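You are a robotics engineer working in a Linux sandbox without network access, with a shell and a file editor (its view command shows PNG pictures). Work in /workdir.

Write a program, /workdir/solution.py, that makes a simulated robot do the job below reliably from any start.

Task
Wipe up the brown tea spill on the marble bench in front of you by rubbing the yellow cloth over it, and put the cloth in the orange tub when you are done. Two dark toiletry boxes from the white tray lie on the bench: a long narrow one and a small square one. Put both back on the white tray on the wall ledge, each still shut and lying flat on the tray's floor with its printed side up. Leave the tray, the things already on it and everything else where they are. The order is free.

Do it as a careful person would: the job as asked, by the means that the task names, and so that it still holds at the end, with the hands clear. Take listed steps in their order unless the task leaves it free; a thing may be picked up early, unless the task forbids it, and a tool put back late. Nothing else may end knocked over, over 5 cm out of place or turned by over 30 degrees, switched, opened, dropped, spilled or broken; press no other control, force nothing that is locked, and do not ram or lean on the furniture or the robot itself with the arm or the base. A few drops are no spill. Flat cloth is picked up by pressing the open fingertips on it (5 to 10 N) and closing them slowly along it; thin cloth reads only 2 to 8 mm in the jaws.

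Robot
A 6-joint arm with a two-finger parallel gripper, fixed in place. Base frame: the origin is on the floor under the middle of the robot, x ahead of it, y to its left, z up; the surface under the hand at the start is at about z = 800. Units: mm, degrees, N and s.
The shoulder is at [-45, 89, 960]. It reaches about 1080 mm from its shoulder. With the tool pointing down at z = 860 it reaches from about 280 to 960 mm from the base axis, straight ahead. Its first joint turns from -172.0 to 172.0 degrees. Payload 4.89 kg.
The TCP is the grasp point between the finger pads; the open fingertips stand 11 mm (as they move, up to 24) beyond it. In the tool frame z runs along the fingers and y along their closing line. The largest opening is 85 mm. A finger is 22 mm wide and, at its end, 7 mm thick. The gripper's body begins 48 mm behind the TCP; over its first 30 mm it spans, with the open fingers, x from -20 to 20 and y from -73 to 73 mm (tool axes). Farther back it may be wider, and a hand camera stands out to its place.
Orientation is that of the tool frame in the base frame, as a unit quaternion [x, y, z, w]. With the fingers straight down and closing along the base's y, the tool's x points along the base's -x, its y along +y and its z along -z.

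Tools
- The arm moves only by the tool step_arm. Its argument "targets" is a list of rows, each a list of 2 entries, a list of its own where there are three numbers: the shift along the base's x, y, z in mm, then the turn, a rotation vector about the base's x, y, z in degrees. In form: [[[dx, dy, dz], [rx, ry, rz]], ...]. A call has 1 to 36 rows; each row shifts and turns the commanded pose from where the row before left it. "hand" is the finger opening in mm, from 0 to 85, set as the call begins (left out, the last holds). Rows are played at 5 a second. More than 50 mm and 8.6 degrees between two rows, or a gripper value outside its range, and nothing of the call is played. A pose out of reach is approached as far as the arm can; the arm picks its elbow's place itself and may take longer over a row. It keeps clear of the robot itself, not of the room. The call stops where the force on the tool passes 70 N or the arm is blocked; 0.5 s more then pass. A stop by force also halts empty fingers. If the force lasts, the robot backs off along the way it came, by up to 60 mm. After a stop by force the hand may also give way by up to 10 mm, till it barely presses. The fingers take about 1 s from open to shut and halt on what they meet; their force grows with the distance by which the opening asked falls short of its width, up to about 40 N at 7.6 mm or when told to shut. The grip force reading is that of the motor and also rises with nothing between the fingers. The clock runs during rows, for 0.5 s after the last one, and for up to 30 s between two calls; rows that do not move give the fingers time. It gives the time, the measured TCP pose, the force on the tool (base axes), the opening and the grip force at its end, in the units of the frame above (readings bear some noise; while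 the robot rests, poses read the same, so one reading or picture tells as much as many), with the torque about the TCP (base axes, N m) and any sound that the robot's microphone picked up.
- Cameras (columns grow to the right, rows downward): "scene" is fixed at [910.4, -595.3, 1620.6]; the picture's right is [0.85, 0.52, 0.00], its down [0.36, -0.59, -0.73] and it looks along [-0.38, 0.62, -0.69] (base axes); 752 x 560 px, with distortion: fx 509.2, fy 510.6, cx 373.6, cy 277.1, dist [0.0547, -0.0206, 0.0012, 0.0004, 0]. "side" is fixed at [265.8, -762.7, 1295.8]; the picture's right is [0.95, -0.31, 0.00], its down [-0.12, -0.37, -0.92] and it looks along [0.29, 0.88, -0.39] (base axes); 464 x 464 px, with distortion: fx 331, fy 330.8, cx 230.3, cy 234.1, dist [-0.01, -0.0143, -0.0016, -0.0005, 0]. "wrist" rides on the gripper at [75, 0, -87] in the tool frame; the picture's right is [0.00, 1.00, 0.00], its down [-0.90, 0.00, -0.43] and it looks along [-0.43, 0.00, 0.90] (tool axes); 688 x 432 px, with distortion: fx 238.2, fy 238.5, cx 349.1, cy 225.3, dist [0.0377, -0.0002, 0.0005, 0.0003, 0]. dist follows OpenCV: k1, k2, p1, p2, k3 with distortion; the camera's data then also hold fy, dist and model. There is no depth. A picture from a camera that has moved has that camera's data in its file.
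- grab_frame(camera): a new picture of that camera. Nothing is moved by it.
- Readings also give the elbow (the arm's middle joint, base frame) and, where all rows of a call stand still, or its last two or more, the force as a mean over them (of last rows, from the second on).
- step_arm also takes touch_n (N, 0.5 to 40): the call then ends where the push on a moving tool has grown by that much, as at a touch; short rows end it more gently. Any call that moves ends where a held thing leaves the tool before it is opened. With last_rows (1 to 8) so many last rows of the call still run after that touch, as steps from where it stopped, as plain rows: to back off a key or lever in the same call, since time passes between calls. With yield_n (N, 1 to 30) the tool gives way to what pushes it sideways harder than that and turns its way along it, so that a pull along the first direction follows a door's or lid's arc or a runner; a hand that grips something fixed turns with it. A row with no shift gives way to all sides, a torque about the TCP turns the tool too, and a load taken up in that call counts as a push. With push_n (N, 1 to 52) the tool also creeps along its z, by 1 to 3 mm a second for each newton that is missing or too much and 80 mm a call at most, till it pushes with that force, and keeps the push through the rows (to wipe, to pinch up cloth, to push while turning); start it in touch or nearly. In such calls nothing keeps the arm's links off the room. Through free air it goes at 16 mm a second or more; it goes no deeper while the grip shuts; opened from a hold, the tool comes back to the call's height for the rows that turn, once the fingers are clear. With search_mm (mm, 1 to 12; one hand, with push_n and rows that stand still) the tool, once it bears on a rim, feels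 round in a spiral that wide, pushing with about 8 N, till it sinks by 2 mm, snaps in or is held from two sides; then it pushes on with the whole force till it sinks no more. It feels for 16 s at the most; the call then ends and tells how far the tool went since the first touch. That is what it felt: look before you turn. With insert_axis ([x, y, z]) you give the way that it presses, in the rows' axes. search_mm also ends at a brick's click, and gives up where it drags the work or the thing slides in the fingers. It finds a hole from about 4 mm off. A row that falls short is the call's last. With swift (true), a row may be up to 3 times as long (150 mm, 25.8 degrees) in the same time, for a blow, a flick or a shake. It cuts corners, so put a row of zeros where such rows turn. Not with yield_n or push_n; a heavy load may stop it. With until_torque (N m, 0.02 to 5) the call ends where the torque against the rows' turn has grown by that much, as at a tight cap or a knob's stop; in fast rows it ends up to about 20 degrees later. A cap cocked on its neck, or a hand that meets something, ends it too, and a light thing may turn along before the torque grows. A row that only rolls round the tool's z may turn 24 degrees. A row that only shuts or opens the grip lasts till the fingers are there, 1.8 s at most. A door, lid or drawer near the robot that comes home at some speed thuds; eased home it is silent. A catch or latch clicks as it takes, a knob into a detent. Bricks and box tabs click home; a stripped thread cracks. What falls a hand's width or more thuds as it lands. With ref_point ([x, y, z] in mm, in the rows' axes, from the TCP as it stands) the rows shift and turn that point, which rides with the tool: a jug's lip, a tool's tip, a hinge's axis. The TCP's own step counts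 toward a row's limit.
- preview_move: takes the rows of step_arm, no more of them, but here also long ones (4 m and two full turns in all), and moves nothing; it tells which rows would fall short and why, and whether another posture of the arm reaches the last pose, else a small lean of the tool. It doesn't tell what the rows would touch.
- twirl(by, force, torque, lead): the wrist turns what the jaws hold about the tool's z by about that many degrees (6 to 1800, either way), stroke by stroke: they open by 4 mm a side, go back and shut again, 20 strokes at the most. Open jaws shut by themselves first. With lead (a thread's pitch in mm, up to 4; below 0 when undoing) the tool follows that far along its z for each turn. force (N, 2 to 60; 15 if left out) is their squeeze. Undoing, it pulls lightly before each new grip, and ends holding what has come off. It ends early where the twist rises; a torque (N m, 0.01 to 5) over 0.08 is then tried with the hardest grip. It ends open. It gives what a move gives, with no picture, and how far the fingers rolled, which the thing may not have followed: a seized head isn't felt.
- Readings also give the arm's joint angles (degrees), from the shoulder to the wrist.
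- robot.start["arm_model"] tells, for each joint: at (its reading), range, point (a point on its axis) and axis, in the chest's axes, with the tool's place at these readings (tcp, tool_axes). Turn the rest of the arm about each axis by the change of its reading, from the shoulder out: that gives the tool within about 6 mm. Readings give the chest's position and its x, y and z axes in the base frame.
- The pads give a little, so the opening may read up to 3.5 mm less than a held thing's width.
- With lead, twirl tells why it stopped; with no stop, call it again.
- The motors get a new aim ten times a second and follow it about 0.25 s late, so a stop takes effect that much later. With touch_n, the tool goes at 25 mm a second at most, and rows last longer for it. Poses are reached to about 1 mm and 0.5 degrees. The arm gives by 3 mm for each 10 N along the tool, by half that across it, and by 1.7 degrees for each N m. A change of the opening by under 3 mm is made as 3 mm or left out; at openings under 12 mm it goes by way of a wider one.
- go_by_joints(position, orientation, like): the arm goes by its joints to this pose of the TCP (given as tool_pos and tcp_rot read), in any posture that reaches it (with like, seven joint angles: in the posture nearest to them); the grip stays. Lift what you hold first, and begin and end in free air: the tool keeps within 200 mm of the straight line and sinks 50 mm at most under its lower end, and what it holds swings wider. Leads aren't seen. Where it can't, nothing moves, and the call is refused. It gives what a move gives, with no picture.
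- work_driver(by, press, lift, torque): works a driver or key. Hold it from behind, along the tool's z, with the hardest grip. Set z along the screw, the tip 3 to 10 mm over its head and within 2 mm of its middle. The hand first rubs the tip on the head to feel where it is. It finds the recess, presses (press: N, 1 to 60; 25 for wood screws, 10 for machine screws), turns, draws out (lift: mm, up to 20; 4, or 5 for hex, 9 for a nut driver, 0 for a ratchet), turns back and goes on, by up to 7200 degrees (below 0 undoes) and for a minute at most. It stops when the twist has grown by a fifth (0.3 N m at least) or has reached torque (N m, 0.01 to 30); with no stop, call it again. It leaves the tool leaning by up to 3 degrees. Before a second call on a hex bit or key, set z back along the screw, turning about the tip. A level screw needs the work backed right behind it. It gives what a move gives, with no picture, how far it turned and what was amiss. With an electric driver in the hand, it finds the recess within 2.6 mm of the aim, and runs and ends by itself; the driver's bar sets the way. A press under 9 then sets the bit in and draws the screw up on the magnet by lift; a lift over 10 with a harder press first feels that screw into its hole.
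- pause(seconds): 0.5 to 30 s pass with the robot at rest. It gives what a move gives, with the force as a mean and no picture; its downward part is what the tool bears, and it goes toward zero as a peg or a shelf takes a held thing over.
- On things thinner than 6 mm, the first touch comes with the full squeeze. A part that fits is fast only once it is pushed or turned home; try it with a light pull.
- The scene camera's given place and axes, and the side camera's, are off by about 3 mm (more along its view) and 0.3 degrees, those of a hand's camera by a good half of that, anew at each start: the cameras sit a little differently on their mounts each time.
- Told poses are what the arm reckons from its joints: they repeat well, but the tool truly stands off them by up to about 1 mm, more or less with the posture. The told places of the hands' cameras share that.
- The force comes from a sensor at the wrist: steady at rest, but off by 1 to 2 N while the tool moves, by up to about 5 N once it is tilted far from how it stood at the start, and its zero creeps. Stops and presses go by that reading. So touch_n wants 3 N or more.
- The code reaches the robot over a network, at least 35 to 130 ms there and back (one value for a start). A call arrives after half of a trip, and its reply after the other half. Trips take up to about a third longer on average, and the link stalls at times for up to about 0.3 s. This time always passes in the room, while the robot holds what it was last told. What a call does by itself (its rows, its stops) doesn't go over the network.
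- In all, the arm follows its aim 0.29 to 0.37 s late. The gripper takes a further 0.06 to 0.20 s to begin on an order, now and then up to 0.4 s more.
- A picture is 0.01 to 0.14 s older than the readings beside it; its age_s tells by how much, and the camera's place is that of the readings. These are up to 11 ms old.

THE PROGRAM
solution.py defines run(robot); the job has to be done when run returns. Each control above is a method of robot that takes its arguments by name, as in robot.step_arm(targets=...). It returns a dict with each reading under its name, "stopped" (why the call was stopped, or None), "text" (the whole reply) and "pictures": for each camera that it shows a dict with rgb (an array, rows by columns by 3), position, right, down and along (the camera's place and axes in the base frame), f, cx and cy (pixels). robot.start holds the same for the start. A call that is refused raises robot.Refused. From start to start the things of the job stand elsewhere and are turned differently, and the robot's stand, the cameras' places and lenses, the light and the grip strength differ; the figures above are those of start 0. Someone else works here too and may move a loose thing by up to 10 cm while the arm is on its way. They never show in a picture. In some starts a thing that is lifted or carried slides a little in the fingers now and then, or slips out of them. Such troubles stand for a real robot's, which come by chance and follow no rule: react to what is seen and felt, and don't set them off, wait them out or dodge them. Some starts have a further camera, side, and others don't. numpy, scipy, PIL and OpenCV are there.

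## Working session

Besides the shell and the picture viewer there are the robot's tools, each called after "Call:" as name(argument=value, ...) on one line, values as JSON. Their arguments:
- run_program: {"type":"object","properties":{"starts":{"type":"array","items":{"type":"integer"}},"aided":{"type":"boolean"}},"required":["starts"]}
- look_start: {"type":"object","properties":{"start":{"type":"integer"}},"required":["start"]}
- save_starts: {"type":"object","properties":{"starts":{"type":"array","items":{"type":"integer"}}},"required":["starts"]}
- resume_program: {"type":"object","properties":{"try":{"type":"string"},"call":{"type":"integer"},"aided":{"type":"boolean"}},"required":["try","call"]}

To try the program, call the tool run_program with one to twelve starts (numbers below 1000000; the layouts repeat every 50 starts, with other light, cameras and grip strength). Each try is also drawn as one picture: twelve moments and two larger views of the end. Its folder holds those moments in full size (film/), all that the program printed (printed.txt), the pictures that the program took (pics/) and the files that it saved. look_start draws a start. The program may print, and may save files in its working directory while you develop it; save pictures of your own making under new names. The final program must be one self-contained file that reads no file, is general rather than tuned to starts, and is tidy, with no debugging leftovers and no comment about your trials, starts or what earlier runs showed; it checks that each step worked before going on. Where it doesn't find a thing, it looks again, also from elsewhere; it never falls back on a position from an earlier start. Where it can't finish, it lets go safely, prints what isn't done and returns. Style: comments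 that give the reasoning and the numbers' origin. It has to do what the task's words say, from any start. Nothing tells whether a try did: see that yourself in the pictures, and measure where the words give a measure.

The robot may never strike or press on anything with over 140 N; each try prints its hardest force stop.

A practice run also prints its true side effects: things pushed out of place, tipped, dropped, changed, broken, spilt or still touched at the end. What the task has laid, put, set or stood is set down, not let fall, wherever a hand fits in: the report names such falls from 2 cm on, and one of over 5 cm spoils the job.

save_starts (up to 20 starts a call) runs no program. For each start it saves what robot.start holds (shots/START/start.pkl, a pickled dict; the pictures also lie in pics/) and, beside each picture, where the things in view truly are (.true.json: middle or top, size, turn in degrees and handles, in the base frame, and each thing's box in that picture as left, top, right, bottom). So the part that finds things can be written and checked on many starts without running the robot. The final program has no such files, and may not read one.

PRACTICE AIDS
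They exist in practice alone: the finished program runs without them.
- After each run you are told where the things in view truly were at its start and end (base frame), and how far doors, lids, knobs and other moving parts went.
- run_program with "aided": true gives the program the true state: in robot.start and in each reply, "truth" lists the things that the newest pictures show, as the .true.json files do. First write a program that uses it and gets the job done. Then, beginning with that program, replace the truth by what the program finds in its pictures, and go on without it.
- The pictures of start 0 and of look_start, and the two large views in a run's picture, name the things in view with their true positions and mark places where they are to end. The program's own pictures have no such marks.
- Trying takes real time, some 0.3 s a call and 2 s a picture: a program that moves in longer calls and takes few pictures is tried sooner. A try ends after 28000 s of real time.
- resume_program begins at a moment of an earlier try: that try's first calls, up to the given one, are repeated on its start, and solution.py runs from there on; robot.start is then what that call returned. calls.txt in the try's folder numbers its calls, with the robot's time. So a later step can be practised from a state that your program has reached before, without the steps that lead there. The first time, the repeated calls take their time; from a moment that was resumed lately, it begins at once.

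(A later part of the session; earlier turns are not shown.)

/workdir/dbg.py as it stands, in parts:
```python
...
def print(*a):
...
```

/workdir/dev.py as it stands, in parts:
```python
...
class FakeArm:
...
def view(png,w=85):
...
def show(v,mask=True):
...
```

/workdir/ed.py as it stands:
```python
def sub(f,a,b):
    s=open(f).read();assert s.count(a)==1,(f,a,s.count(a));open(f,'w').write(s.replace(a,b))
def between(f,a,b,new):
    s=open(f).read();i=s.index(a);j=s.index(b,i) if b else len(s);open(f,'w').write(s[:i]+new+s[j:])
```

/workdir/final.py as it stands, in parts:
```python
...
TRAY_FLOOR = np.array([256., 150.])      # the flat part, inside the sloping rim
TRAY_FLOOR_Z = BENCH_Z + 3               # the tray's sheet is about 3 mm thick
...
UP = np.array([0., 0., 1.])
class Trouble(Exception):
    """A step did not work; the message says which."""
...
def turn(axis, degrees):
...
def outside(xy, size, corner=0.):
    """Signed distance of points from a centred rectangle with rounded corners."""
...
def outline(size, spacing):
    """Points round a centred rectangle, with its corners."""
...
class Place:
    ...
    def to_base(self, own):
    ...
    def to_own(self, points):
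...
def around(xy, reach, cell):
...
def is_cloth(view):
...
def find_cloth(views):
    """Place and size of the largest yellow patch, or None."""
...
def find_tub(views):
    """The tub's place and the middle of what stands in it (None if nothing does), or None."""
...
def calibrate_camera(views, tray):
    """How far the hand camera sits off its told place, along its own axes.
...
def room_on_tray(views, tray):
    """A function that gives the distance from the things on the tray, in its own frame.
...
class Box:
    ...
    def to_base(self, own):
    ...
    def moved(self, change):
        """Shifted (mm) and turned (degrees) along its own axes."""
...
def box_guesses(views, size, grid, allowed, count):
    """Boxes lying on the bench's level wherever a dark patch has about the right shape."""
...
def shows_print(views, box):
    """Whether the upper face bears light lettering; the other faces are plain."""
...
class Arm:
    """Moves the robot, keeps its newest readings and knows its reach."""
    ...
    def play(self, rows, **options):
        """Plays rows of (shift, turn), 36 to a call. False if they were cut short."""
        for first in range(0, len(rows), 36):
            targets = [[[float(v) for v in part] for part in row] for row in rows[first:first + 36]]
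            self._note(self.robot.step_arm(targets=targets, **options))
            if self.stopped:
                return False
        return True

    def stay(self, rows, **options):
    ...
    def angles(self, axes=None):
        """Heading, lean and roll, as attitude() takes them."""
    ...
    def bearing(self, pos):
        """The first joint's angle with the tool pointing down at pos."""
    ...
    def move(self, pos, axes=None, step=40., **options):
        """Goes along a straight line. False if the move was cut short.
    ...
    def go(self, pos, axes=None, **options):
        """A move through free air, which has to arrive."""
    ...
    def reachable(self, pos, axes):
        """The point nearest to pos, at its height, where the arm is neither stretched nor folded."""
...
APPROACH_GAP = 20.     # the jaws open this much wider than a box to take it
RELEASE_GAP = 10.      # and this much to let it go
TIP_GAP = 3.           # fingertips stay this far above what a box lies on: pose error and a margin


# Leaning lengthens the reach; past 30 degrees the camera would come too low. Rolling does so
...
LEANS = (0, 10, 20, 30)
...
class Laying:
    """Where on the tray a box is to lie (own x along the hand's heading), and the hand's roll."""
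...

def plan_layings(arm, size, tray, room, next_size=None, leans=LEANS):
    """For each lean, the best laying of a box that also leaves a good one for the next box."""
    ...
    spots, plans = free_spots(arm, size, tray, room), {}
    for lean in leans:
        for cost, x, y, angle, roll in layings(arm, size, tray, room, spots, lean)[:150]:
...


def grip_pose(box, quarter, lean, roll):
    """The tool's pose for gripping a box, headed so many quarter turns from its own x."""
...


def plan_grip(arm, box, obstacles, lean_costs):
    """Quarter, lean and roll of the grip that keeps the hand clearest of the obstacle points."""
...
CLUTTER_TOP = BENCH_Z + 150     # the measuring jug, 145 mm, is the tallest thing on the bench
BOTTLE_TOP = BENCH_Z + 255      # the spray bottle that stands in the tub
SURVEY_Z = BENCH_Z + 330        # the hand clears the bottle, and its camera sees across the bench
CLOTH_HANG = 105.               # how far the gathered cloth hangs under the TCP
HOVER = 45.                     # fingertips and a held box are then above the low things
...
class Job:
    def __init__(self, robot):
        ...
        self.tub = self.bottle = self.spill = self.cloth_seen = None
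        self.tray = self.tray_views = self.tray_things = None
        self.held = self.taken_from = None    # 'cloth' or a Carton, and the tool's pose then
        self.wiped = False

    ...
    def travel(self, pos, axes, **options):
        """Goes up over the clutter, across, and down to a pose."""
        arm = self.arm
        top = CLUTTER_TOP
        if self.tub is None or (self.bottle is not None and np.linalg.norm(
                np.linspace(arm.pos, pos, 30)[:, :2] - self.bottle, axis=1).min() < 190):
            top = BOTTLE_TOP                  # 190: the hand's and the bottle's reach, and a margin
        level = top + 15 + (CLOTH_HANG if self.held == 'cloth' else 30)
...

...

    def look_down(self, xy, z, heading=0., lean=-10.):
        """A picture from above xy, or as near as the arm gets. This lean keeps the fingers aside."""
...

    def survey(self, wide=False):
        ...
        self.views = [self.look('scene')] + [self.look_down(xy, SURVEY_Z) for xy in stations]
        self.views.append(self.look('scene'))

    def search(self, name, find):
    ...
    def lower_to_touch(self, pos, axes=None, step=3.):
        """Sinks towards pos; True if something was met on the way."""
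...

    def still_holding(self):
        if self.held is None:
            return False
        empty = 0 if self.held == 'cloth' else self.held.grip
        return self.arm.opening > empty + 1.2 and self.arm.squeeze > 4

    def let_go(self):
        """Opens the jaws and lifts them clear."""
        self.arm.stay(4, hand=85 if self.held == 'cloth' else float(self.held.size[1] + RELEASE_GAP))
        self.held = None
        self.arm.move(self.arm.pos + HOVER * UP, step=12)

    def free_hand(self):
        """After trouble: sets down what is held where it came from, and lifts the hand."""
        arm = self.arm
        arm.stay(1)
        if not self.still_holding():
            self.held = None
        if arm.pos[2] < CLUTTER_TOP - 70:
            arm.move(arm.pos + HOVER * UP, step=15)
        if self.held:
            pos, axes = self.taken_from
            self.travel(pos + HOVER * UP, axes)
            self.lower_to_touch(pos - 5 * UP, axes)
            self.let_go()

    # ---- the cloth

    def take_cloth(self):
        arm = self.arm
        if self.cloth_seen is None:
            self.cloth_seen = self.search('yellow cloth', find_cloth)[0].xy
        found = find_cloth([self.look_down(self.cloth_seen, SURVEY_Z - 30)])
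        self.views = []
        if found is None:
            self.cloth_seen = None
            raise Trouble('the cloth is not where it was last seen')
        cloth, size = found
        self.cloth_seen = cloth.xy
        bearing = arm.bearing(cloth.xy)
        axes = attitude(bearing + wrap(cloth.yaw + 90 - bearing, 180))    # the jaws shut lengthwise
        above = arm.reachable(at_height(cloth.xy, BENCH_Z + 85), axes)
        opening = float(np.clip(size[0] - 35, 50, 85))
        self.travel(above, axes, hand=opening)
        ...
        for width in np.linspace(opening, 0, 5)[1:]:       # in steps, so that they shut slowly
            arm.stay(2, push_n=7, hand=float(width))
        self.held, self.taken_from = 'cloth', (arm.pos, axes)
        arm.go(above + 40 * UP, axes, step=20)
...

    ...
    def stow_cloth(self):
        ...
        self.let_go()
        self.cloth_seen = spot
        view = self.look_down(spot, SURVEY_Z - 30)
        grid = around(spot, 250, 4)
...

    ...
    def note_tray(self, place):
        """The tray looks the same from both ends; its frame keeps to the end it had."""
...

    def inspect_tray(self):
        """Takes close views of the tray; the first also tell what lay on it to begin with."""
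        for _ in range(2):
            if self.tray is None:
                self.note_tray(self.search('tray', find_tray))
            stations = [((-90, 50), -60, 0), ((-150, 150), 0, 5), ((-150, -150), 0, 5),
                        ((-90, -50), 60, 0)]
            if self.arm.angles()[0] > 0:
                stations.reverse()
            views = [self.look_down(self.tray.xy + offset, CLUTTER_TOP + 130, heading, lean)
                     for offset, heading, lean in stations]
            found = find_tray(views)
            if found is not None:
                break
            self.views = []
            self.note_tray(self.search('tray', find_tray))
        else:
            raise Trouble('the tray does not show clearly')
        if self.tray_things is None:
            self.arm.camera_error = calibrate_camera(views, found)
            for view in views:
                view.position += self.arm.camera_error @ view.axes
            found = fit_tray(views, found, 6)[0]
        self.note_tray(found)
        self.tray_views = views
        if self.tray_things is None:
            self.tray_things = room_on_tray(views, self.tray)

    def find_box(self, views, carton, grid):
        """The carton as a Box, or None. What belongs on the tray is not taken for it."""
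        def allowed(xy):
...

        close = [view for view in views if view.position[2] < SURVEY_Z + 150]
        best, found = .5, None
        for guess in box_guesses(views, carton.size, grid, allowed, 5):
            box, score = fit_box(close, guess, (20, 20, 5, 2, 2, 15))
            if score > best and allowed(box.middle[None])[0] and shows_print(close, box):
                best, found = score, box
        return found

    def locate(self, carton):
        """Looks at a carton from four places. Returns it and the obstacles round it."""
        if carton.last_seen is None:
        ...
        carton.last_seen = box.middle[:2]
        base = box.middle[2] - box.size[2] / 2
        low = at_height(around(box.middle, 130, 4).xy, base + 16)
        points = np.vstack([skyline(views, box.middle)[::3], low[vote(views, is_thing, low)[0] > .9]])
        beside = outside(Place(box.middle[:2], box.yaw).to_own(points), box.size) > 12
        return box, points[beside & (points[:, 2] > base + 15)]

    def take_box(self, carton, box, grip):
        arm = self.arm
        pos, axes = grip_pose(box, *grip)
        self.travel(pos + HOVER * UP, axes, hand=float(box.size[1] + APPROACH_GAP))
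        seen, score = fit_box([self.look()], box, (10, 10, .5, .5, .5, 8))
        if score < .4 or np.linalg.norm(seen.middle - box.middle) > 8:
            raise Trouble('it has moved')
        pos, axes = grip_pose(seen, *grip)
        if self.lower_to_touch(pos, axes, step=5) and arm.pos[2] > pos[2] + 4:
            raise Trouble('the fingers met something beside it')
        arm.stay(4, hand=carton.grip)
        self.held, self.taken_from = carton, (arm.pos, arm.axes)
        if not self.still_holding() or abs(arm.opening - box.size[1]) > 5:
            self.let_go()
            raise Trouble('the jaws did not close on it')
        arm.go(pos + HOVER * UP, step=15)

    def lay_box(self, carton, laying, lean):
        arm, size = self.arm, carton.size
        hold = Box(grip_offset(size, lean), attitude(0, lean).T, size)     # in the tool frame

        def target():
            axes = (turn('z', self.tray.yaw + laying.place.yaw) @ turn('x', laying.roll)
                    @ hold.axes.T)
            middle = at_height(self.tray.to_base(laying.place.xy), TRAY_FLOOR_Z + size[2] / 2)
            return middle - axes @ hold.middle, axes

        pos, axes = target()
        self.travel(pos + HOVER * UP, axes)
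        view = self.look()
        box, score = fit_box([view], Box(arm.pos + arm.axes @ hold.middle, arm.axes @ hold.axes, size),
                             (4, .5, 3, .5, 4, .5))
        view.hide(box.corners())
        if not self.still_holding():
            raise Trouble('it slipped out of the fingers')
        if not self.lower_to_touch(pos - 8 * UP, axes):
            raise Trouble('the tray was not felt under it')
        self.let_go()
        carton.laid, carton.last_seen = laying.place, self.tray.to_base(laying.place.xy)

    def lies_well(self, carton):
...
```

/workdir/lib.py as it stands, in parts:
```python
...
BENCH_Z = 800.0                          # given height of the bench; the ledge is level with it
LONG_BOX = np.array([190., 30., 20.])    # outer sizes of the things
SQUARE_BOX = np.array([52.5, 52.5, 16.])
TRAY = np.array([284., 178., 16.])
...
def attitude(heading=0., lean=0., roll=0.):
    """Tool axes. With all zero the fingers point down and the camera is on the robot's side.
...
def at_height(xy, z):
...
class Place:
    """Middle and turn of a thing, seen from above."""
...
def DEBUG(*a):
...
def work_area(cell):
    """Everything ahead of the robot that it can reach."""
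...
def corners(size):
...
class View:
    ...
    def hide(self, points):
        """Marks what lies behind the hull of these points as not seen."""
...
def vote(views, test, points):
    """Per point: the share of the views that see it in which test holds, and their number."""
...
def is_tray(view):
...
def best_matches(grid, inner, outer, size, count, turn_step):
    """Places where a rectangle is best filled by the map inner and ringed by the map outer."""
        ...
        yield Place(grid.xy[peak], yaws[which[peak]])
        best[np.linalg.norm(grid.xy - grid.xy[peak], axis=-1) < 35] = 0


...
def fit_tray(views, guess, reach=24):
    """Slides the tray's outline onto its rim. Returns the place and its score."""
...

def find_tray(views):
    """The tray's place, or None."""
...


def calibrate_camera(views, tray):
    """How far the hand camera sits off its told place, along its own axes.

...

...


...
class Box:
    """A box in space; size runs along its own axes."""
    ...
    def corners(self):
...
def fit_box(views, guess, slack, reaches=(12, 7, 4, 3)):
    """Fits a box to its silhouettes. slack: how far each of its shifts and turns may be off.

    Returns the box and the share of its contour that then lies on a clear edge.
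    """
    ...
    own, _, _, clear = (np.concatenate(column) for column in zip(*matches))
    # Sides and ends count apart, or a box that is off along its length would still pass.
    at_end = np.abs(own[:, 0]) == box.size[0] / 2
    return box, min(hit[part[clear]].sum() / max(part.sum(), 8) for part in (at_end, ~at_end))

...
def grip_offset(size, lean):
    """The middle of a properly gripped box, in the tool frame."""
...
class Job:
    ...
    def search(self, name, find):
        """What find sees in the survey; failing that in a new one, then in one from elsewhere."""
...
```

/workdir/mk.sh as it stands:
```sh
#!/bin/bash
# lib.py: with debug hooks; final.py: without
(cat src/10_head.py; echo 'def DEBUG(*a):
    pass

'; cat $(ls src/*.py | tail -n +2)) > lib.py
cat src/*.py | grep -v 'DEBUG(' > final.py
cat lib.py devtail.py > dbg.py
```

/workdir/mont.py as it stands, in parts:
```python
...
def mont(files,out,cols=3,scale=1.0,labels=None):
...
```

```bash
cd /workdir && grep -h '# tray \[' runs/00[67]*/log.txt | tr -d '#tray \n' | fold -w 200; python - <<'E'
from dev import *
from lib import *
from mont import mont
import glob
fs=sorted(glob.glob('runs/007_start12/pics/*.png'));print(fs[-13:])
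V=[view(f) for f in fs[-13:-9]]
grid=work_area(5);points = at_height(grid.xy, BENCH_Z + 10)
share, count = vote(V, is_tray, points)
blue = np.minimum(share * 1.5, 1)
unknown = np.where(count > 0, .6 * vote(V, is_thing, points)[0], .5)
G=list(best_matches(grid, np.maximum(blue, unknown), 1 - blue, TRAY, 4, 6));print(G)
ims=[]
for v in V:
    im=show(v);m=is_tray(v);im[m]=im[m]*(1,.6,1);ims.append(im)
for a in (blue,np.maximum(blue,unknown)): ims.append(cv2.resize(cv2.cvtColor(np.uint8(a*255),8),None,fx=2,fy=2))
mont(ims,'v/a.png',3,0.65)
E
```

```text
[0.66,0.66,0.13,0.2][0.88,0.18,0.18,0.25][0.9,0.12,0.14,0.23][0.17,0.9,0.18,0.2][0.82,0.58,0.29,0.08][0.76,0.15,0.56,0.16][0.91,0.19,0.07,0.14][0.92,0.16,0.11,0.07][0.69,0.44,0.18,0.07][0.94,0.24,0.5,
0.17][0.95,0.24,0.09,0.14][0.95,0.23,0.07,0.13][0.66,0.48,0.61,0.39][0.61,0.46,0.27,0.4][0.86,0.27,0.59,0.27][0.25,0.86,0.14,0.18][0.59,0.42,0.11,0.12][0.81,0.14,0.45,0.1][0.87,0.12,0.12,0.19][0.89,0.
11,0.12,0.17][0.89,0.56,0.25,0.63][0.85,0.19,0.14,0.12][0.19,0.16,0.87,0.05][0.21,0.13,0.14,0.86][0.87,0.54,0.58,0.1][0.84,0.51,0.07,0.22][0.94,0.09,0.26,0.37][0.95,0.08,0.28,0.28][0.81,0.56,0.42,0.08
][0.81,0.11,0.29,0.17][0.15,0.89,0.15,0.12][0.12,0.14,0.12,0.25][0.81,0.07,0.05,0.38][0.12,0.18,0.25,0.89][0.92,0.59,0.12,0.09][0.76,0.25,0.16,0.11][0.22,0.89,0.12,0.14][0.21,0.89,0.09,0.14][0.89,0.59
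,0.07,0.89][0.77,0.12,0.42,0.22][0.11,0.87,0.06,0.22][0.14,0.05,0.87,0.14][0.9,0.55,0.1,0.5][0.76,0.29,0.43,0.12][0.9,0.29,0.09,0.54][0.9,0.29,0.1,0.14][0.94,0.54,0.56,0.08][0.83,0.1,0.14,0.22][0.89,0
.13,0.13,0.23][0.12,0.06,0.9,0.2][0.82,0.47,0.82,0.1][0.86,0.14,0.2,0.08][0.14,0.9,0.07,0.16][0.14,0.09,0.18,0.91][0.87,0.13,0.3,0.51][0.86,0.23,0.15,0.17][0.86,0.26,0.18,0.19][0.23,0.87,0.15,0.16]['runs/007_start12/pics/136_wrist.png', 'runs/007_start12/pics/138_wrist.png', 'runs/007_start12/pics/140_wrist.png', 'runs/007_start12/pics/142_wrist.png', 'runs/007_start12/pics/143_scene.png', 'runs/007_start12/pics/145_wrist.png', 'runs/007_start12/pics/147_wrist.png', 'runs/007_start12/pics/149_wrist.png', 'runs/007_start12/pics/150_scene.png', 'runs/007_start12/pics/153_wrist.png', 'runs/007_start12/pics/155_wrist.png', 'runs/007_start12/pics/157_wrist.png', 'runs/007_start12/pics/160_wrist.png']
[Place(xy=array([910, 520]), yaw=np.int64(36)), Place(xy=array([940, 540]), yaw=np.int64(36)), Place(xy=array([950, -40]), yaw=np.int64(162)), Place(xy=array([880, 500]), yaw=np.int64(30))]
```

View /workdir/v/a.png

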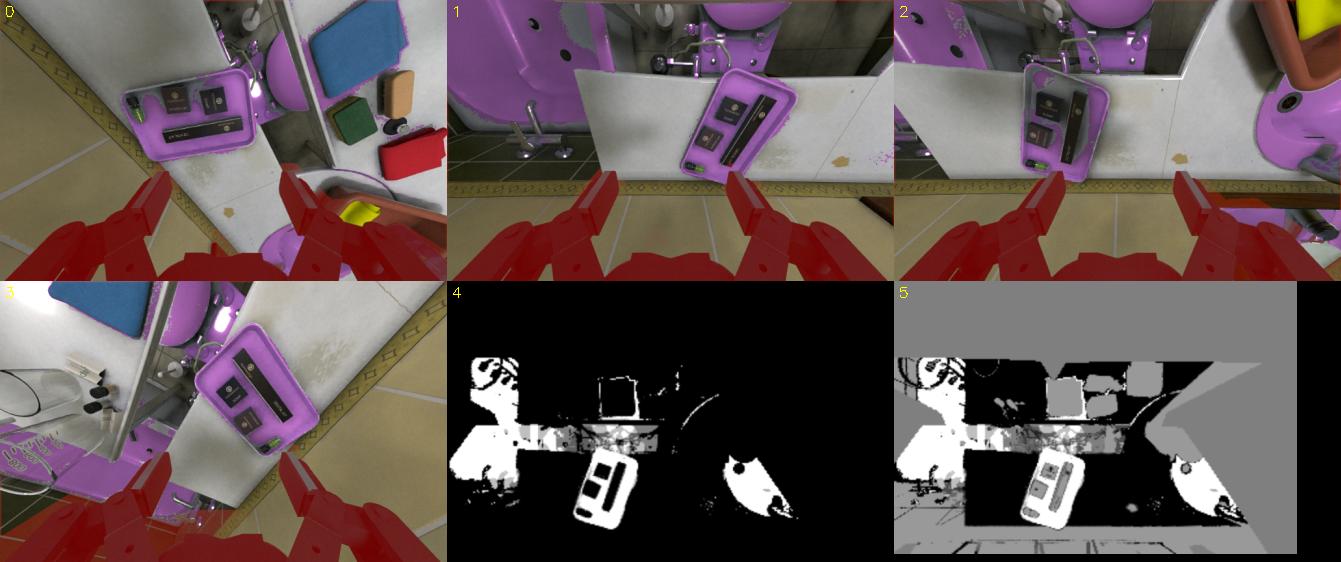

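```bash
cd /workdir && for R in runs/00[567]_*; do echo -n "${R#runs/} "; grep -E '^# (plan|in hand|touch)' $R/log.txt | sed -E 's/\(Place.*//; s/Laying.cost=([0-9]*\.[0-9])[0-9e-]*,.*roll=(.*)\)/c\1 r\2/; s/# touch (-?[0-9]+\.[0-9]).*/T\1 |/; s/# (plan|in hand)//' | tr -s ' \n' ' '; echo; done
```

```text
005_start1  (2, 0, 0) c0.1 r0.0 [ 0.8 -0.4 6.4] [ 0. 0.5 -0. ] 0.89 T-2.7 | (0, 30, 7) c1.0 r0.0 [ 5.5 -0. 8.1] [-0.6 5. 0.1] 0.98 T6.5 | 
006_start10  (2, 20, 0) c1.5 r0.0 [ 1.1 0.9 -0. ] [-0. -1.7 0.2] 0.67 T-2.4 | (3, 20, 0) c0.4 r0.0 [-0. 0.2 1. ] [ 0.2 0.4 -0.1] 0.0 T-0.6 | 
006_start2  (2, 0, 0) c0.1 r0.0 [1.8 2.4 9.6] [-0. 0.2 0.1] 1.0 T1.0 | (3, 10, 0) c0.1 r0.0 [-1. 2.4 0.7] [-0.1 0.6 -0. ] 0.0 T-0.6 | 
006_start3  (2, 0, 0) c0.1 r0.0 [ 1.6 -0.1 4.5] [ 0. 0.1 -0.1] 1.0 T-1.9 | (3, 10, 0) c0.2 r0.0 [ 1.6 -0.8 6.2] [ 0.2 -3.8 -0.1] 0.25 T6.2 | 
006_start6  (2, 0, 0) c1.0 r0.0 [0.6 1.9 3.6] [-0.1 -0.2 -0.1] 1.0 T-1.8 | (3, 20, 0) c0.4 r0.0 [-0.8 1.4 3.5] [-0.1 -9.8 -0.1] 0.25 T7.1 | 
006_start8  (2, 0, 0) c1.3 r-7.0 [1.1 1. 5.3] [-0. 0.4 0. ] 1.0 T-1.0 | (0, 30, 0) c1.0 r0.0 [ 3.9 -0. 4.6] [-0.1 13.8 0. ] 0.0 T0.5 | 
006_start9  (2, 0, 0) c0.1 r0.0 [2.1 0.9 4.9] [-0. 0.5 -0.2] 1.0 T-0.7 | (3, 0, 0) c0.0 r0.0 [ 1.1 0.1 -1.1] [-0. -0.1 -0.2] 0.25 T-0.8 | 
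007_start11  (2, 10, 0) c0.4 r0.0 [0.6 0.7 1.4] [-0. -0.3 -0.3] 0.97 T-1.3 | (3, 0, 0) c0.0 r0.0 [-1. -0.4 1.8] [-0.2 -0.3 0. ] 0.38 T1.7 | 
007_start12  (2, 0, 0) c0.1 r0.0 [1.1 0.1 4.9] [-0. 0.2 0. ] 1.0 T-1.1 | (3, 0, 0) c0.0 r0.0 [ 0.6 -1. -1.5] [ 0. -8.2 -0.1] 0.25 T1.0 | 
007_start13  (2, 0, 0) c0.1 r0.0 [ 2.8 2. 11.8] [-0.1 -1. -0.3] 1.0 T0.6 | (3, 0, 0) c0.0 r0.0 [0.5 1.1 0.3] [-0.1 -4.1 -0.5] 0.38 T2.2 | 
007_start14  (2, 10, 0) c0.2 r0.0 [1. 1.4 5.4] [-0. 0.3 0.2] 1.0 T-1.6 | (3, 10, 0) c0.1 r0.0 [-0.6 1.5 0.4] [-0. 0.3 -0.1] 0.0 T-0.0 | 
007_start15  (2, 20, 0) c3.4 r-14.0 [-0.2 0.3 -0.1] [-0.1 -1.1 -0. ] 0.67 T1.9 | (3, 20, 0) c0.4 r0.0 [ 0.3 -1.4 0.1] [0.1 0.8 0.1] 0.0 T-0.2 | 
007_start16  (2, 0, 0) c0.1 r0.0 [1.9 0.9 9.2] [-0. 1. -0.1] 1.0 T-2.5 | (3, 10, 0) c0.1 r0.0 [ 0.4 0. -0.5] [ 0.2 1.4 -0.3] 0.12 T-0.2 | 
007_start17  (2, 10, 0) c0.2 r0.0 [2.9 0.6 8. ] [-0. -0.1 -0.3] 1.0 T-1.8 | (3, 0, 0) c0.0 r0.0 [0.6 1. 1. ] [-1.3 -0.6 0.2] 0.0 T-0.0 | 
007_start18  (2, 0, 0) c0.1 r0.0 [ 1.9 1.6 21.3] [-0. -2.1 -0.3] 1.0 T8.3 | (3, 0, 0) c0.0 r0.0 [-0.7 1. -0.6] [ 3.1 -5.3 -0.1] 0.25 T2.0 | 
```

```bash
cd /workdir && python - <<'E'
from ed import *
F='src/25_find.py'
sub(F,"axis=-1) < 35] = 0","axis=-1) < max(35, size[1] / 3)] = 0")
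between(F,'def find_tray','def calibrate_camera','''def find_tray(views, grid):
    """The tray's place, or None. Basin and bath have its colour; its rim tells it from them."""
    points = at_height(grid.xy, BENCH_Z + 10)
    share, count = vote(views, is_tray, points)
    blue = np.minimum(share * 1.5, 1)                      # a shadow hides the tint in some views
    unknown = np.where(count > 0, .6 * vote(views, is_thing, points)[0], .4)
    fits = [fit_tray(views, guess) for guess in
            best_matches(grid, np.maximum(blue, unknown), 1 - blue, TRAY, 6, 6)]
    place, score = max(fits, key=lambda fit: fit[1], default=(None, 0))
    DEBUG('tray', [round(f[1], 2) for f in fits])
    return place if score > .45 else None


''')
sub(F,"Returns the box and the share of its contour that then lies on a clear edge.","Returns the box and the shares of its ends and of its sides that then lie on a clear edge.")
sub(F,"""    # Sides and ends count apart, or a box that is off along its length would still pass.
""","")
sub(F,"return box, min(hit[part[clear]].sum() / max(part.sum(), 8) for part in (at_end, ~at_end))","return box, [hit[part[clear]].sum() / max(part.sum(), 8) for part in (at_end, ~at_end)]")
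E
./mk.sh; cat > thover.py <<'E'
from dev import *
from lib import *
import glob,time,re
np.set_printoptions(precision=1,suppress=True,legacy='1.25')
num=lambda s:[float(x) for x in re.findall(r'-?\d+\.?\d*(?:e-?\d+)?',s)]
def walk(R):
    n=0;w=85;err=np.zeros(3);st={}
    for l in open(R+'/log.txt'):
        if l[0] not in '#!':
            n+=1
            if l.startswith('look'): st['pic']=f'{R}/pics/{n:03d}_{l.split()[1]}.png'
            else: st['w']=float(re.search(r' w([\d.]+)',l)[1])
        elif l.startswith('# tray at'): v=num(l);st['tray']=Place(np.array(v[:2]),v[2]);st['err']=np.array(v[3:])
        elif l.startswith('# plan'): st['grip']=num(l)[:3]
        elif l.startswith('# box'): st['size']=LONG_BOX if 'long' in l else SQUARE_BOX
        yield l,st
if __name__=='__main__':
  for R in sorted(glob.glob('runs/00[67]_*')):
    for l,st in walk(R):
        if l.startswith('# in hand'):
            v=view(st['pic'],st['w']);a=FakeArm(v.camera);v.position+=st['err']@v.axes;size=st['size'];lean=st['grip'][1]
            g=Box(a.pos+a.axes@grip_offset(size,lean),a.axes@attitude(0,lean).T,size)
            b,sc=fit_box([v],g,(6,2,6,.5,4,.5));v.hide(b.corners())
            p,s=fit_tray([v],st['tray'],4);t=time.time();q,s2=fit_tray([v],st['tray'],100)
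            print(R[5:],size[0],lean,(b.middle-g.middle)@g.axes,np.array(sc),'| %.2f %.2f'%(s,s2),q.xy-st['tray'].xy,round(time.time()-t,1))
E
python thover.py
```

```text
Traceback (most recent call last):
  File "/workdir/thover.py", line 21, in <module>
    v=view(st['pic'],st['w']);a=FakeArm(v.camera);v.position+=st['err']@v.axes;size=st['size'];lean=st['grip'][1]
  File "/workdir/dev.py", line 39, in view
    p=loadpic(png);a=FakeArm(p,w);return lib.View(p,[a.pos+q@a.axes.T for q in lib.finger_parts(w)] if 'wrist' in png else [])
  File "/workdir/dev.py", line 11, in loadpic
    p=json.load(open(png[:-4]+'.json'))
                ~~~~^^^^^^^^^^^^^^^^^^
FileNotFoundError: [Errno 2] No such file or directory: 'runs/006_start10/pics/074_wrist.json'
```

```bash
cd /workdir && ls runs/006_start10/pics | grep png | tr '\n' ' '; grep -v '^[#!]' runs/006_start10/log.txt | grep -n look | cut -d: -f1 | tr '\n' ' '; head -5 runs/006_start10/calls.txt | cut -c1-200
```

```text
000_scene.png 000_side.png 000_wrist.png 001_scene.png 003_wrist.png 005_wrist.png 008_wrist.png 009_scene.png 012_wrist.png 014_wrist.png 016_wrist.png 019_wrist.png 022_wrist.png 025_wrist.png 055_wrist.png 058_wrist.png 063_wrist.png 064_scene.png 073_wrist.png 075_wrist.png 077_wrist.png 080_wrist.png 082_wrist.png 086_wrist.png 095_wrist.png 102_wrist.png 104_wrist.png 106_wrist.png 109_wrist.png 111_wrist.png 113_wrist.png 115_wrist.png 118_wrist.png 121_wrist.png 129_wrist.png 136_wrist.png 138_wrist.png 141_wrist.png 143_wrist.png 1 3 5 7 8 10 12 14 16 18 21 42 44 48 49 56 58 60 62 64 67 74 80 82 84 86 88 90 92 94 97 104 110 112 114 116 1 0.1 s grab_frame
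2 2.2 s step_arm
3 2.2 s grab_frame
4 4.7 s step_arm
5 4.8 s grab_frame
```

```bash
cd /workdir && python - <<'E'
from ed import *
sub('thover.py',"n=0;w=85;","pics=iter([f for f in sorted(glob.glob(R+'/pics/*.png')) if '/000_' not in f]);n=0;w=85;")
sub('thover.py',"f'{R}/pics/{n:03d}_{l.split()[1]}.png'","next(pics)")
E
python thover.py
```

```text
006_start10 190.0 20.0 [-1.   0.4  0.2] [0.6 0.9] | 0.89 0.89 [1.  0.5] 0.7
006_start10 52.5 20.0 [ 1.5 -0.1  0.6] [1.  0.1] | 0.68 0.68 [-2.  0.] 0.4
006_start2 190.0 0.0 [-1.7  2.4 -8.5] [1. 1.] | 0.88 0.87 [ -1. -52.] 0.4
006_start2 52.5 10.0 [1.7 2.  0.6] [1. 0.] | 0.65 0.65 [2. 1.] 0.4
006_start3 190.0 0.0 [-0.8  0.6 -3.6] [1. 1.] | 0.83 0.83 [-1.  3.] 0.4
006_start3 52.5 10.0 [-0.5  0.1 -5.4] [1.  0.2] | 0.65 0.65 [0. 1.] 0.4
006_start6 190.0 0.0 [-0.   1.7 -3.3] [1. 1.] | 0.97 0.95 [-55.5   4. ] 0.4
006_start6 52.5 20.0 [ 2.7  1.4 -1.8] [1.  0.2] | 0.91 0.91 [2.5 0. ] 0.4
006_start8 190.0 0.0 [-0.9  1.1 -4.2] [1. 1.] | 0.84 0.84 [ 0.5 -4.5] 0.7
006_start8 52.5 30.0 [-1.3  0.1  0.7] [0.6 0. ] | 0.78 0.78 [ 0.5 -0.5] 0.4
006_start9 190.0 0.0 [-1.4  1.  -4.5] [1. 1.] | 0.78 0.78 [ 0.  -2.5] 0.3
006_start9 52.5 0.0 [-0.8  0.6  1.9] [1. 0.] | 0.72 0.72 [1. 0.] 0.4
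007_start11 190.0 10.0 [ 0.3  0.3 -0.7] [1. 1.] | 0.96 0.97 [-66.  -8.] 0.5
007_start11 52.5 0.0 [ 1.4 -0.  -0.6] [1.  0.1] | 0.61 0.73 [  8. -72.] 0.4
007_start12 190.0 0.0 [-1.2 -0.1 -3.6] [1. 1.] | 0.89 0.90 [-10.5   4. ] 0.5
007_start12 52.5 0.0 [-0.4 -0.4  2.5] [1.  0.2] | 0.91 0.91 [2. 3.] 0.7
007_start13 190.0 0.0 [ -2.3   1.8 -11.3] [1. 1.] | 0.95 0.94 [ -7. -16.] 0.4
007_start13 52.5 0.0 [-0.1  1.4  0.6] [0.8 0.1] | 0.75 0.75 [ 0.5 -0.5] 0.4
007_start14 190.0 10.0 [-0.1  1.4 -4.8] [1. 1.] | 0.89 0.89 [-14.  -21.5] 0.4
007_start14 52.5 10.0 [0.5 1.  0.6] [1. 0.] | 0.54 0.54 [ 2.  -1.5] 0.4
007_start15 190.0 20.0 [ 0.7 -0.6  0.6] [0.5 1. ] | 0.70 0.69 [-12. -40.] 0.4
007_start15 52.5 20.0 [-0.1 -1.   1.1] [0.9 0. ] | 0.82 0.82 [ 0.5 -1. ] 0.4
007_start16 190.0 0.0 [-2.   1.2 -7.8] [1. 1.] | 0.98 0.98 [18.5 40. ] 0.4
007_start16 52.5 10.0 [-0.3  0.8  1.6] [1. 0.] | 0.51 0.56 [87.5  5. ] 0.5
007_start17 190.0 10.0 [-1.5  1.  -7.2] [1. 1.] | 0.88 0.90 [-43.5  59. ] 0.4
007_start17 52.5 0.0 [-0.   0.6 -0.2] [1. 0.] | 0.87 0.87 [0.5 1. ] 0.4
007_start18 190.0 0.0 [ -2.4   1.1 -20.1] [1. 1.] | 0.90 0.90 [ 0. -1.] 0.4
007_start18 52.5 0.0 [0.9 0.4 1.5] [1.  0.1] | 0.77 0.77 [2.5 0. ] 0.4
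```

```bash
cd /workdir && python - <<'E'
from ed import *
P='src/40_plan.py'
sub(P,"""TIP_GAP = 3.           # fingertips stay this far above what a box lies on: pose error and a margin

""","""TIP_GAP = 1.5          # fingertips stay above what a box lies on by about the arm's pose error
""")
sub(P,"def plan_layings(arm, size, tray, room, next_size=None, leans=LEANS):","def plan_layings(arm, size, tray, room, next_size=None):")
sub(P,"for lean in leans:","for lean in LEANS:")
sub(P,'''def grip_pose(''','''def laying_pose(tray, laying, hold):
    """The tool's pose for setting down a box; hold is that box in the tool frame."""
    axes = turn('z', tray.yaw + laying.place.yaw) @ turn('x', laying.roll) @ hold.axes.T
    middle = at_height(tray.to_base(laying.place.xy), TRAY_FLOOR_Z + hold.size[2] / 2)
    return middle - axes @ hold.middle, axes


def grip_pose(''')
J='src/50_job.py'
between(J,'CLOTH_HANG =','    def look_down','''CARRY_Z = CLUTTER_TOP + 45      # fingertips and a held box end up to 30 mm under the TCP
CLOTH_HANG = 105.               # how far the gathered cloth hangs under the TCP
HOVER = 45.                     # fingertips and a held box are then above the low things
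TRIES = 6                       # a slip and a moved thing may use up two each


@dataclass
class Item:
    """Something to be picked up, and what is known of it."""
    name: str
    grip: float                 # the opening to ask for
    size: np.ndarray = None
    last_seen: np.ndarray = None
    laid: Place = None          # where it was set down, in the tray's frame


class Job:
    """The steps of the job. Each raises Trouble unless it sees that it has worked."""

    def __init__(self, robot):
        self.arm = Arm(robot)
        self.troubles = (Trouble, robot.Refused)
        self.cloth = Item('yellow cloth', 0.)
        # About 5 mm under their widths gives some 15 N; the full grip would crush the card.
        self.cartons = [Item('long box', 24., LONG_BOX), Item('square box', 48., SQUARE_BOX)]
        self.views = []                       # the newest survey
        self.tub = self.bottle = self.spill = None
        self.tray = self.tray_views = self.tray_things = None
        self.held = self.taken_from = None    # an Item, and the tool's pose when it was gripped
        self.hold = None                      # a held box, in the tool frame

    # ---- getting about

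    def travel(self, pos, axes, **options):
        """Goes up over the clutter, across, and down to a pose."""
        arm = self.arm
        level = CARRY_Z + (CLOTH_HANG - 30 if self.held is self.cloth else 0)
        way = np.linspace(arm.pos, pos, 30)[:, :2]
        if self.tub is None or (self.bottle is not None      # 190: both their radii, and a margin
                                and np.linalg.norm(way - self.bottle, axis=1).min() < 190):
            level += BOTTLE_TOP - CLUTTER_TOP
        if arm.pos[2] < level - 5:
            arm.go(arm.reachable(at_height(arm.pos, level), arm.axes), step=30)
        if pos[2] < level - 5:
            over = arm.reachable(at_height(pos, level), axes)
            if np.linalg.norm(over - arm.pos) > 5 or np.abs(axes - arm.axes).max() > .03:
                arm.go(over, axes, **options)
            arm.go(pos, axes, step=25, **options)
        else:
            arm.go(pos, axes, **options)

    def look(self, camera='wrist'):
        """A new picture, with a held thing masked out. It also shows if a held box has slid."""
        arm = self.arm
        view = arm.look(camera)
        if self.held is self.cloth:
            view.usable[ndimage.binary_dilation(is_cloth(view), iterations=5)] = 0
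        elif self.held and camera == 'wrist':
            guess = Box(arm.pos + arm.axes @ self.hold.middle, arm.axes @ self.hold.axes, self.hold.size)
            box, (ends, _) = fit_box([view], guess, (6, 2, 6, .5, 4, .5))
            slid = (box.middle - guess.middle) @ guess.axes[:, 0]
            DEBUG('in hand', (box.middle - guess.middle) @ guess.axes, round(ends, 2))
            if ends > .45 and abs(slid) > 4:              # one view tells this to about 3 mm
                self.hold = self.hold.moved(slid * np.eye(6)[0])
            view.hide(box.corners())
        return view

''')
sub(J,"""        self.views.append(self.look('scene'))
""","""        self.views.append(self.look('scene'))          # the arm hides other things by now
        self.tub, self.bottle = find_tub(self.views) or (None, None)
""")
between(J,'    def still_holding','        bearing = arm.bearing(cloth.xy)','''    def still_holding(self):
        """Empty jaws reach the opening asked for, and do not squeeze."""
        return self.arm.opening > self.held.grip + 1.2 and self.arm.squeeze > 4

    def let_go(self):
        """Opens the jaws and lifts them clear."""
        self.arm.stay(4, hand=85 if self.held is self.cloth else self.held.size[1] + RELEASE_GAP)
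        self.held.last_seen, self.held = self.arm.pos[:2], None
        self.arm.move(self.arm.pos + HOVER * UP, step=12)

    def free_hand(self):
        """After trouble: sets down what is held where it came from, and lifts the hand."""
        arm = self.arm
        arm.stay(2)
        if self.held and not self.still_holding():
            self.held.last_seen, self.held = arm.pos[:2], None
        if arm.pos[2] < BENCH_Z + 80:
            arm.move(arm.pos + HOVER * UP, step=15)
        if self.held:
            pos, axes = self.taken_from
            self.travel(pos + HOVER * UP, axes)
            self.lower_to_touch(pos - 5 * UP, axes)
            self.let_go()

    # ---- the cloth

    def take_cloth(self):
        """Pinches the cloth up by its middle."""
        arm = self.arm
        if self.cloth.last_seen is None:
            self.cloth.last_seen = self.search(self.cloth.name, find_cloth)[0].xy
        found = find_cloth([self.look_down(self.cloth.last_seen, SURVEY_Z - 30)])
        if found is None:
            self.cloth.last_seen, self.views = None, []
            raise Trouble('the cloth is not where it was last seen')
        cloth, size = found
        self.cloth.last_seen = cloth.xy
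''')
sub(J,"self.held, self.taken_from = 'cloth', (arm.pos, axes)","self.held, self.taken_from = self.cloth, (arm.pos, axes)")
sub(J,"""        arm = self.arm
        if not self.held:
            self.take_cloth()
""","""        arm = self.arm
        self.tub, self.bottle = self.search('tub', find_tub)
        if not self.held:
            self.take_cloth()
""")
sub(J,"""        self.cloth_seen = spot
""","")
between(J,'    def inspect_tray','    def find_box','''    def inspect_tray(self):
        """Takes close views of the tray; the first also tell what lay on it to begin with."""
        if self.tray_lost:
            self.note_tray(self.search('tray', lambda views: find_tray(views, work_area(5))))
        # From four sides, with the hand turned different ways: see calibrate_camera.
        stations = [((-90, 50), -60, 0), ((-150, 150), 0, 5), ((-150, -150), 0, 5), ((-90, -50), 60, 0)]
        if self.arm.angles()[0] > 0:
            stations.reverse()
        views = [self.look_down(self.tray.xy + offset, CLUTTER_TOP + 130, heading, lean)
                 for offset, heading, lean in stations]
        found, error, score = find_tray(views, around(self.tray.xy, 320, 5)), np.zeros(3), 0
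        if found is not None:
            if self.tray_things is None:
                error = calibrate_camera(views, found)
            for view in views:
                view.position += error @ view.axes
            found, score = fit_tray(views, found, 6)
        DEBUG('tray at', found, round(score, 2), error)
        self.tray_lost = score < .65                   # the two long sides alone give up to .6
        if self.tray_lost:
            self.views, self.tray_views = [], None
            raise Trouble('the tray does not show clearly')
        self.note_tray(found)
        self.tray_views = views
        if self.tray_things is None:
            self.arm.camera_error, self.tray_things = error, room_on_tray(views, self.tray)

''')
sub(J,"""        self.tray = self.tray_views = self.tray_things = None
""","""        self.tray, self.tray_lost = None, True
        self.tray_views = None                # close views, while they are up to date
        self.tray_things = None               # distance from what lay on the tray to begin with
""")
between(J,"        best, found = .5, None","    def locate","""        best, found = .5, None
        for guess in box_guesses(views, carton.size, grid, allowed, 5):
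            box, shares = fit_box(close, guess, (20, 20, 5, 2, 2, 15))
            DEBUG('box', carton.name, box.middle, round(box.yaw), round(box.tilt), np.array(shares)) if min(shares) > .3 else 0
            if min(shares) > best and allowed(box.middle[None])[0] and shows_print(close, box):
                best, found = min(shares), box
        return found

""")
sub(J,"""        base = box.middle[2] - box.size[2] / 2
""","""        base = box.middle[2] - box.size[2] / 2
        level = TRAY_FLOOR_Z if outside(self.tray.to_own(box.middle), TRAY) < 0 else BENCH_Z
        if base < level + 5:                  # within the views' error: it lies flat on that level
            base = level
            box = Box(at_height(box.middle, level + box.size[2] / 2), turn('z', box.yaw), box.size)
""")
between(J,'    def take_box',None,'''    def take_box(self, carton, box, grip):
        """Grips the carton across its width, after a last look from close by, and lifts it."""
        arm = self.arm
        pos, axes = grip_pose(box, *grip)
        self.travel(pos + HOVER * UP, axes, hand=box.size[1] + APPROACH_GAP)
        seen, shares = fit_box([self.look()], box, (10, 10, .3, .5, .5, 8))
        DEBUG('hover', seen.middle - box.middle, round(seen.yaw - box.yaw, 1), np.array(shares))
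        if min(shares) < .4 or np.linalg.norm(seen.middle - box.middle) > 8:
            raise Trouble('it has moved')
        seen.middle[2] = box.middle[2]                 # a single view does not tell heights
        pos, axes = grip_pose(seen, *grip)
        if self.lower_to_touch(pos, axes, step=5) and arm.pos[2] > pos[2] + 5:
            raise Trouble('the fingers met something beside it')
        arm.stay(4, hand=carton.grip)
        self.held, self.taken_from = carton, (arm.pos, arm.axes)
        self.hold = Box(grip_offset(box.size, grip[1]), attitude(0, grip[1]).T, box.size)
        if not self.still_holding() or abs(arm.opening - box.size[1]) > 5:
            self.let_go()
            raise Trouble('the jaws did not close on it')
        arm.go(pos + HOVER * UP, step=15)

    def plan_for(self, carton):
        waiting = [other.size for other in self.cartons if other is not carton and not other.laid]
        return plan_layings(self.arm, carton.size, self.tray,
                            room_on_tray(self.tray_views, self.tray), *waiting)

    def approach_tray(self, laying):
        """Brings the held box over its spot. False if the tray or that spot look changed."""
        pos, axes = laying_pose(self.tray, laying, self.hold)
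        self.travel(self.arm.reachable(at_height(pos, CARRY_Z), axes), axes)
        views = [self.look()]
        self.travel(laying_pose(self.tray, laying, self.hold)[0] + HOVER * UP, axes)
        views.append(self.look())
        spot = self.tray.to_base(laying.place.to_base(outline(self.hold.size, 4)))
        DEBUG('approach', round(vote(views[:1], is_thing, at_height(spot, TRAY_FLOOR_Z + 16))[0].mean(), 2), [[round(fit_tray([v], self.tray, r)[1], 2) for r in (4, 100)] for v in views])
        return (vote(views[:1], is_thing, at_height(spot, TRAY_FLOOR_Z + 16))[0].mean() < .1
                and all(tray_in_place(view, self.tray) for view in views))

    def lay_box(self, carton, laying, lean):
        """Sets the held box down by touch, which also takes up a downward slide in the fingers."""
        if not self.approach_tray(laying):
            self.inspect_tray()
            laying = self.plan_for(carton).get(lean)
            if laying is None:
                raise Trouble('no room for it is left within reach')
            self.approach_tray(laying)
        self.tray_views = None
        pos, axes = laying_pose(self.tray, laying, self.hold)
        touched = self.lower_to_touch(pos - 10 * UP, axes)
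        DEBUG('touch', round(self.arm.pos[2] - pos[2], 1))
        if not self.still_holding():
            raise Trouble('it slipped out of the fingers')
        if not touched or self.arm.pos[2] > pos[2] + carton.size[2]:
            raise Trouble('the floor of the tray was not felt under it')
        self.let_go()
        carton.laid = laying.place

    def lies_well(self, carton):
        """Whether the newest views show it flat on the tray's floor, printed side up."""
        if carton.laid is None:
            return False
        guess = Box(at_height(self.tray.to_base(carton.laid.xy), TRAY_FLOOR_Z + carton.size[2] / 2),
                    turn('z', self.tray.yaw + carton.laid.yaw), carton.size)
        box, shares = fit_box(self.tray_views, guess, (10, 10, 4, 3, 3, 8), (8, 5, 3))
        spare = -outside(self.tray.to_own(box.corners()), TRAY_FLOOR, 15).max()
        lifted = box.corners()[:, 2].max() - TRAY_FLOOR_Z - carton.size[2]      # 13 on the rim
        DEBUG('lies', carton.name, box.middle, box.middle - guess.middle, round(box.tilt), np.array(shares), round(spare), round(lifted))
        return min(shares) > .4 and spare > -3 and lifted < 8 and shows_print(self.tray_views, box)

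    def return_box(self, carton):
        """Brings a carton to the tray, unless it already lies well there."""
        if self.tray_views is None:
            self.inspect_tray()
        if self.lies_well(carton):
            return
        carton.laid = None
        box, obstacles = self.locate(carton)
        plans = self.plan_for(carton)
        grip = plan_grip(self.arm, box, obstacles, {lean: plan.cost for lean, plan in plans.items()})
        DEBUG('plan', grip, plans[grip[1]])
        self.take_box(carton, box, grip)
        self.tray_views = None
        self.lay_box(carton, plans[grip[1]], grip[1])
        self.inspect_tray()
        if not self.lies_well(carton):
            raise Trouble('it does not lie flat on the floor of the tray')

    # ---- the whole

    def attempt(self, aim, step, *arguments):
        """Runs a step, and again after trouble. True once it has worked."""
        for _ in range(TRIES):
            try:
                step(*arguments)
                return True
            except self.troubles as trouble:
                print(f'{aim}: {trouble}')
                hopeless = isinstance(trouble, Missing)
            try:
                self.free_hand()
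            except self.troubles as trouble:
                print(f'freeing the hand: {trouble}')
            if hopeless:
                break
        return False


def run(robot):
    job = Job(robot)
    steps = [('wiping up the tea', job.wipe), ('putting the cloth in the tub', job.stow_cloth)]
    # The first box comes up once more, to see that laying the second has left it in place.
    steps += [(f'laying the {carton.name} on the tray', job.return_box, carton)
              for carton in job.cartons + job.cartons[:1]]
    done = {aim: job.attempt(aim, *step) for aim, *step in steps}
    undone = [aim for aim, worked in done.items() if not worked]
    print('Not done: ' + '; '.join(undone) if undone else 'All done.')
''')
sub('src/30_arm.py',"""        for first in range(0, len(rows), 36):
""","""        options = {name: float(value) for name, value in options.items()}
        for first in range(0, len(rows), 36):
""")
sub(J,"float(np.clip(size[0] - 35, 50, 85))","np.clip(size[0] - 35, 50, 85)")
sub(J,"hand=float(width)","hand=width")
E
./mk.sh; python -m pyflakes final.py; cp dbg.py solution.py
cat > rep.sh <<'E'
#!/bin/bash
for R in "$@"; do echo -n "${R#runs/} "; grep -E '^(!|# (plan|in hand|touch|approach|tray at))' $R/log.txt | sed -E 's/Laying.cost=([0-9]*\.[0-9])[0-9e-]*,.*roll=(.*)\.0\)/c\1 r\2/; s/# touch (.*)/T\1 |/; s/# tray at.*\) ([0-9.]+) .*/t\1/; s/# (plan|in hand|approach)//; s/\b0\./\./g' | tr -s ' \n' ' '; echo; done
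E
chmod +x rep.sh
```

```text
python3.13: No module named pyflakes
```

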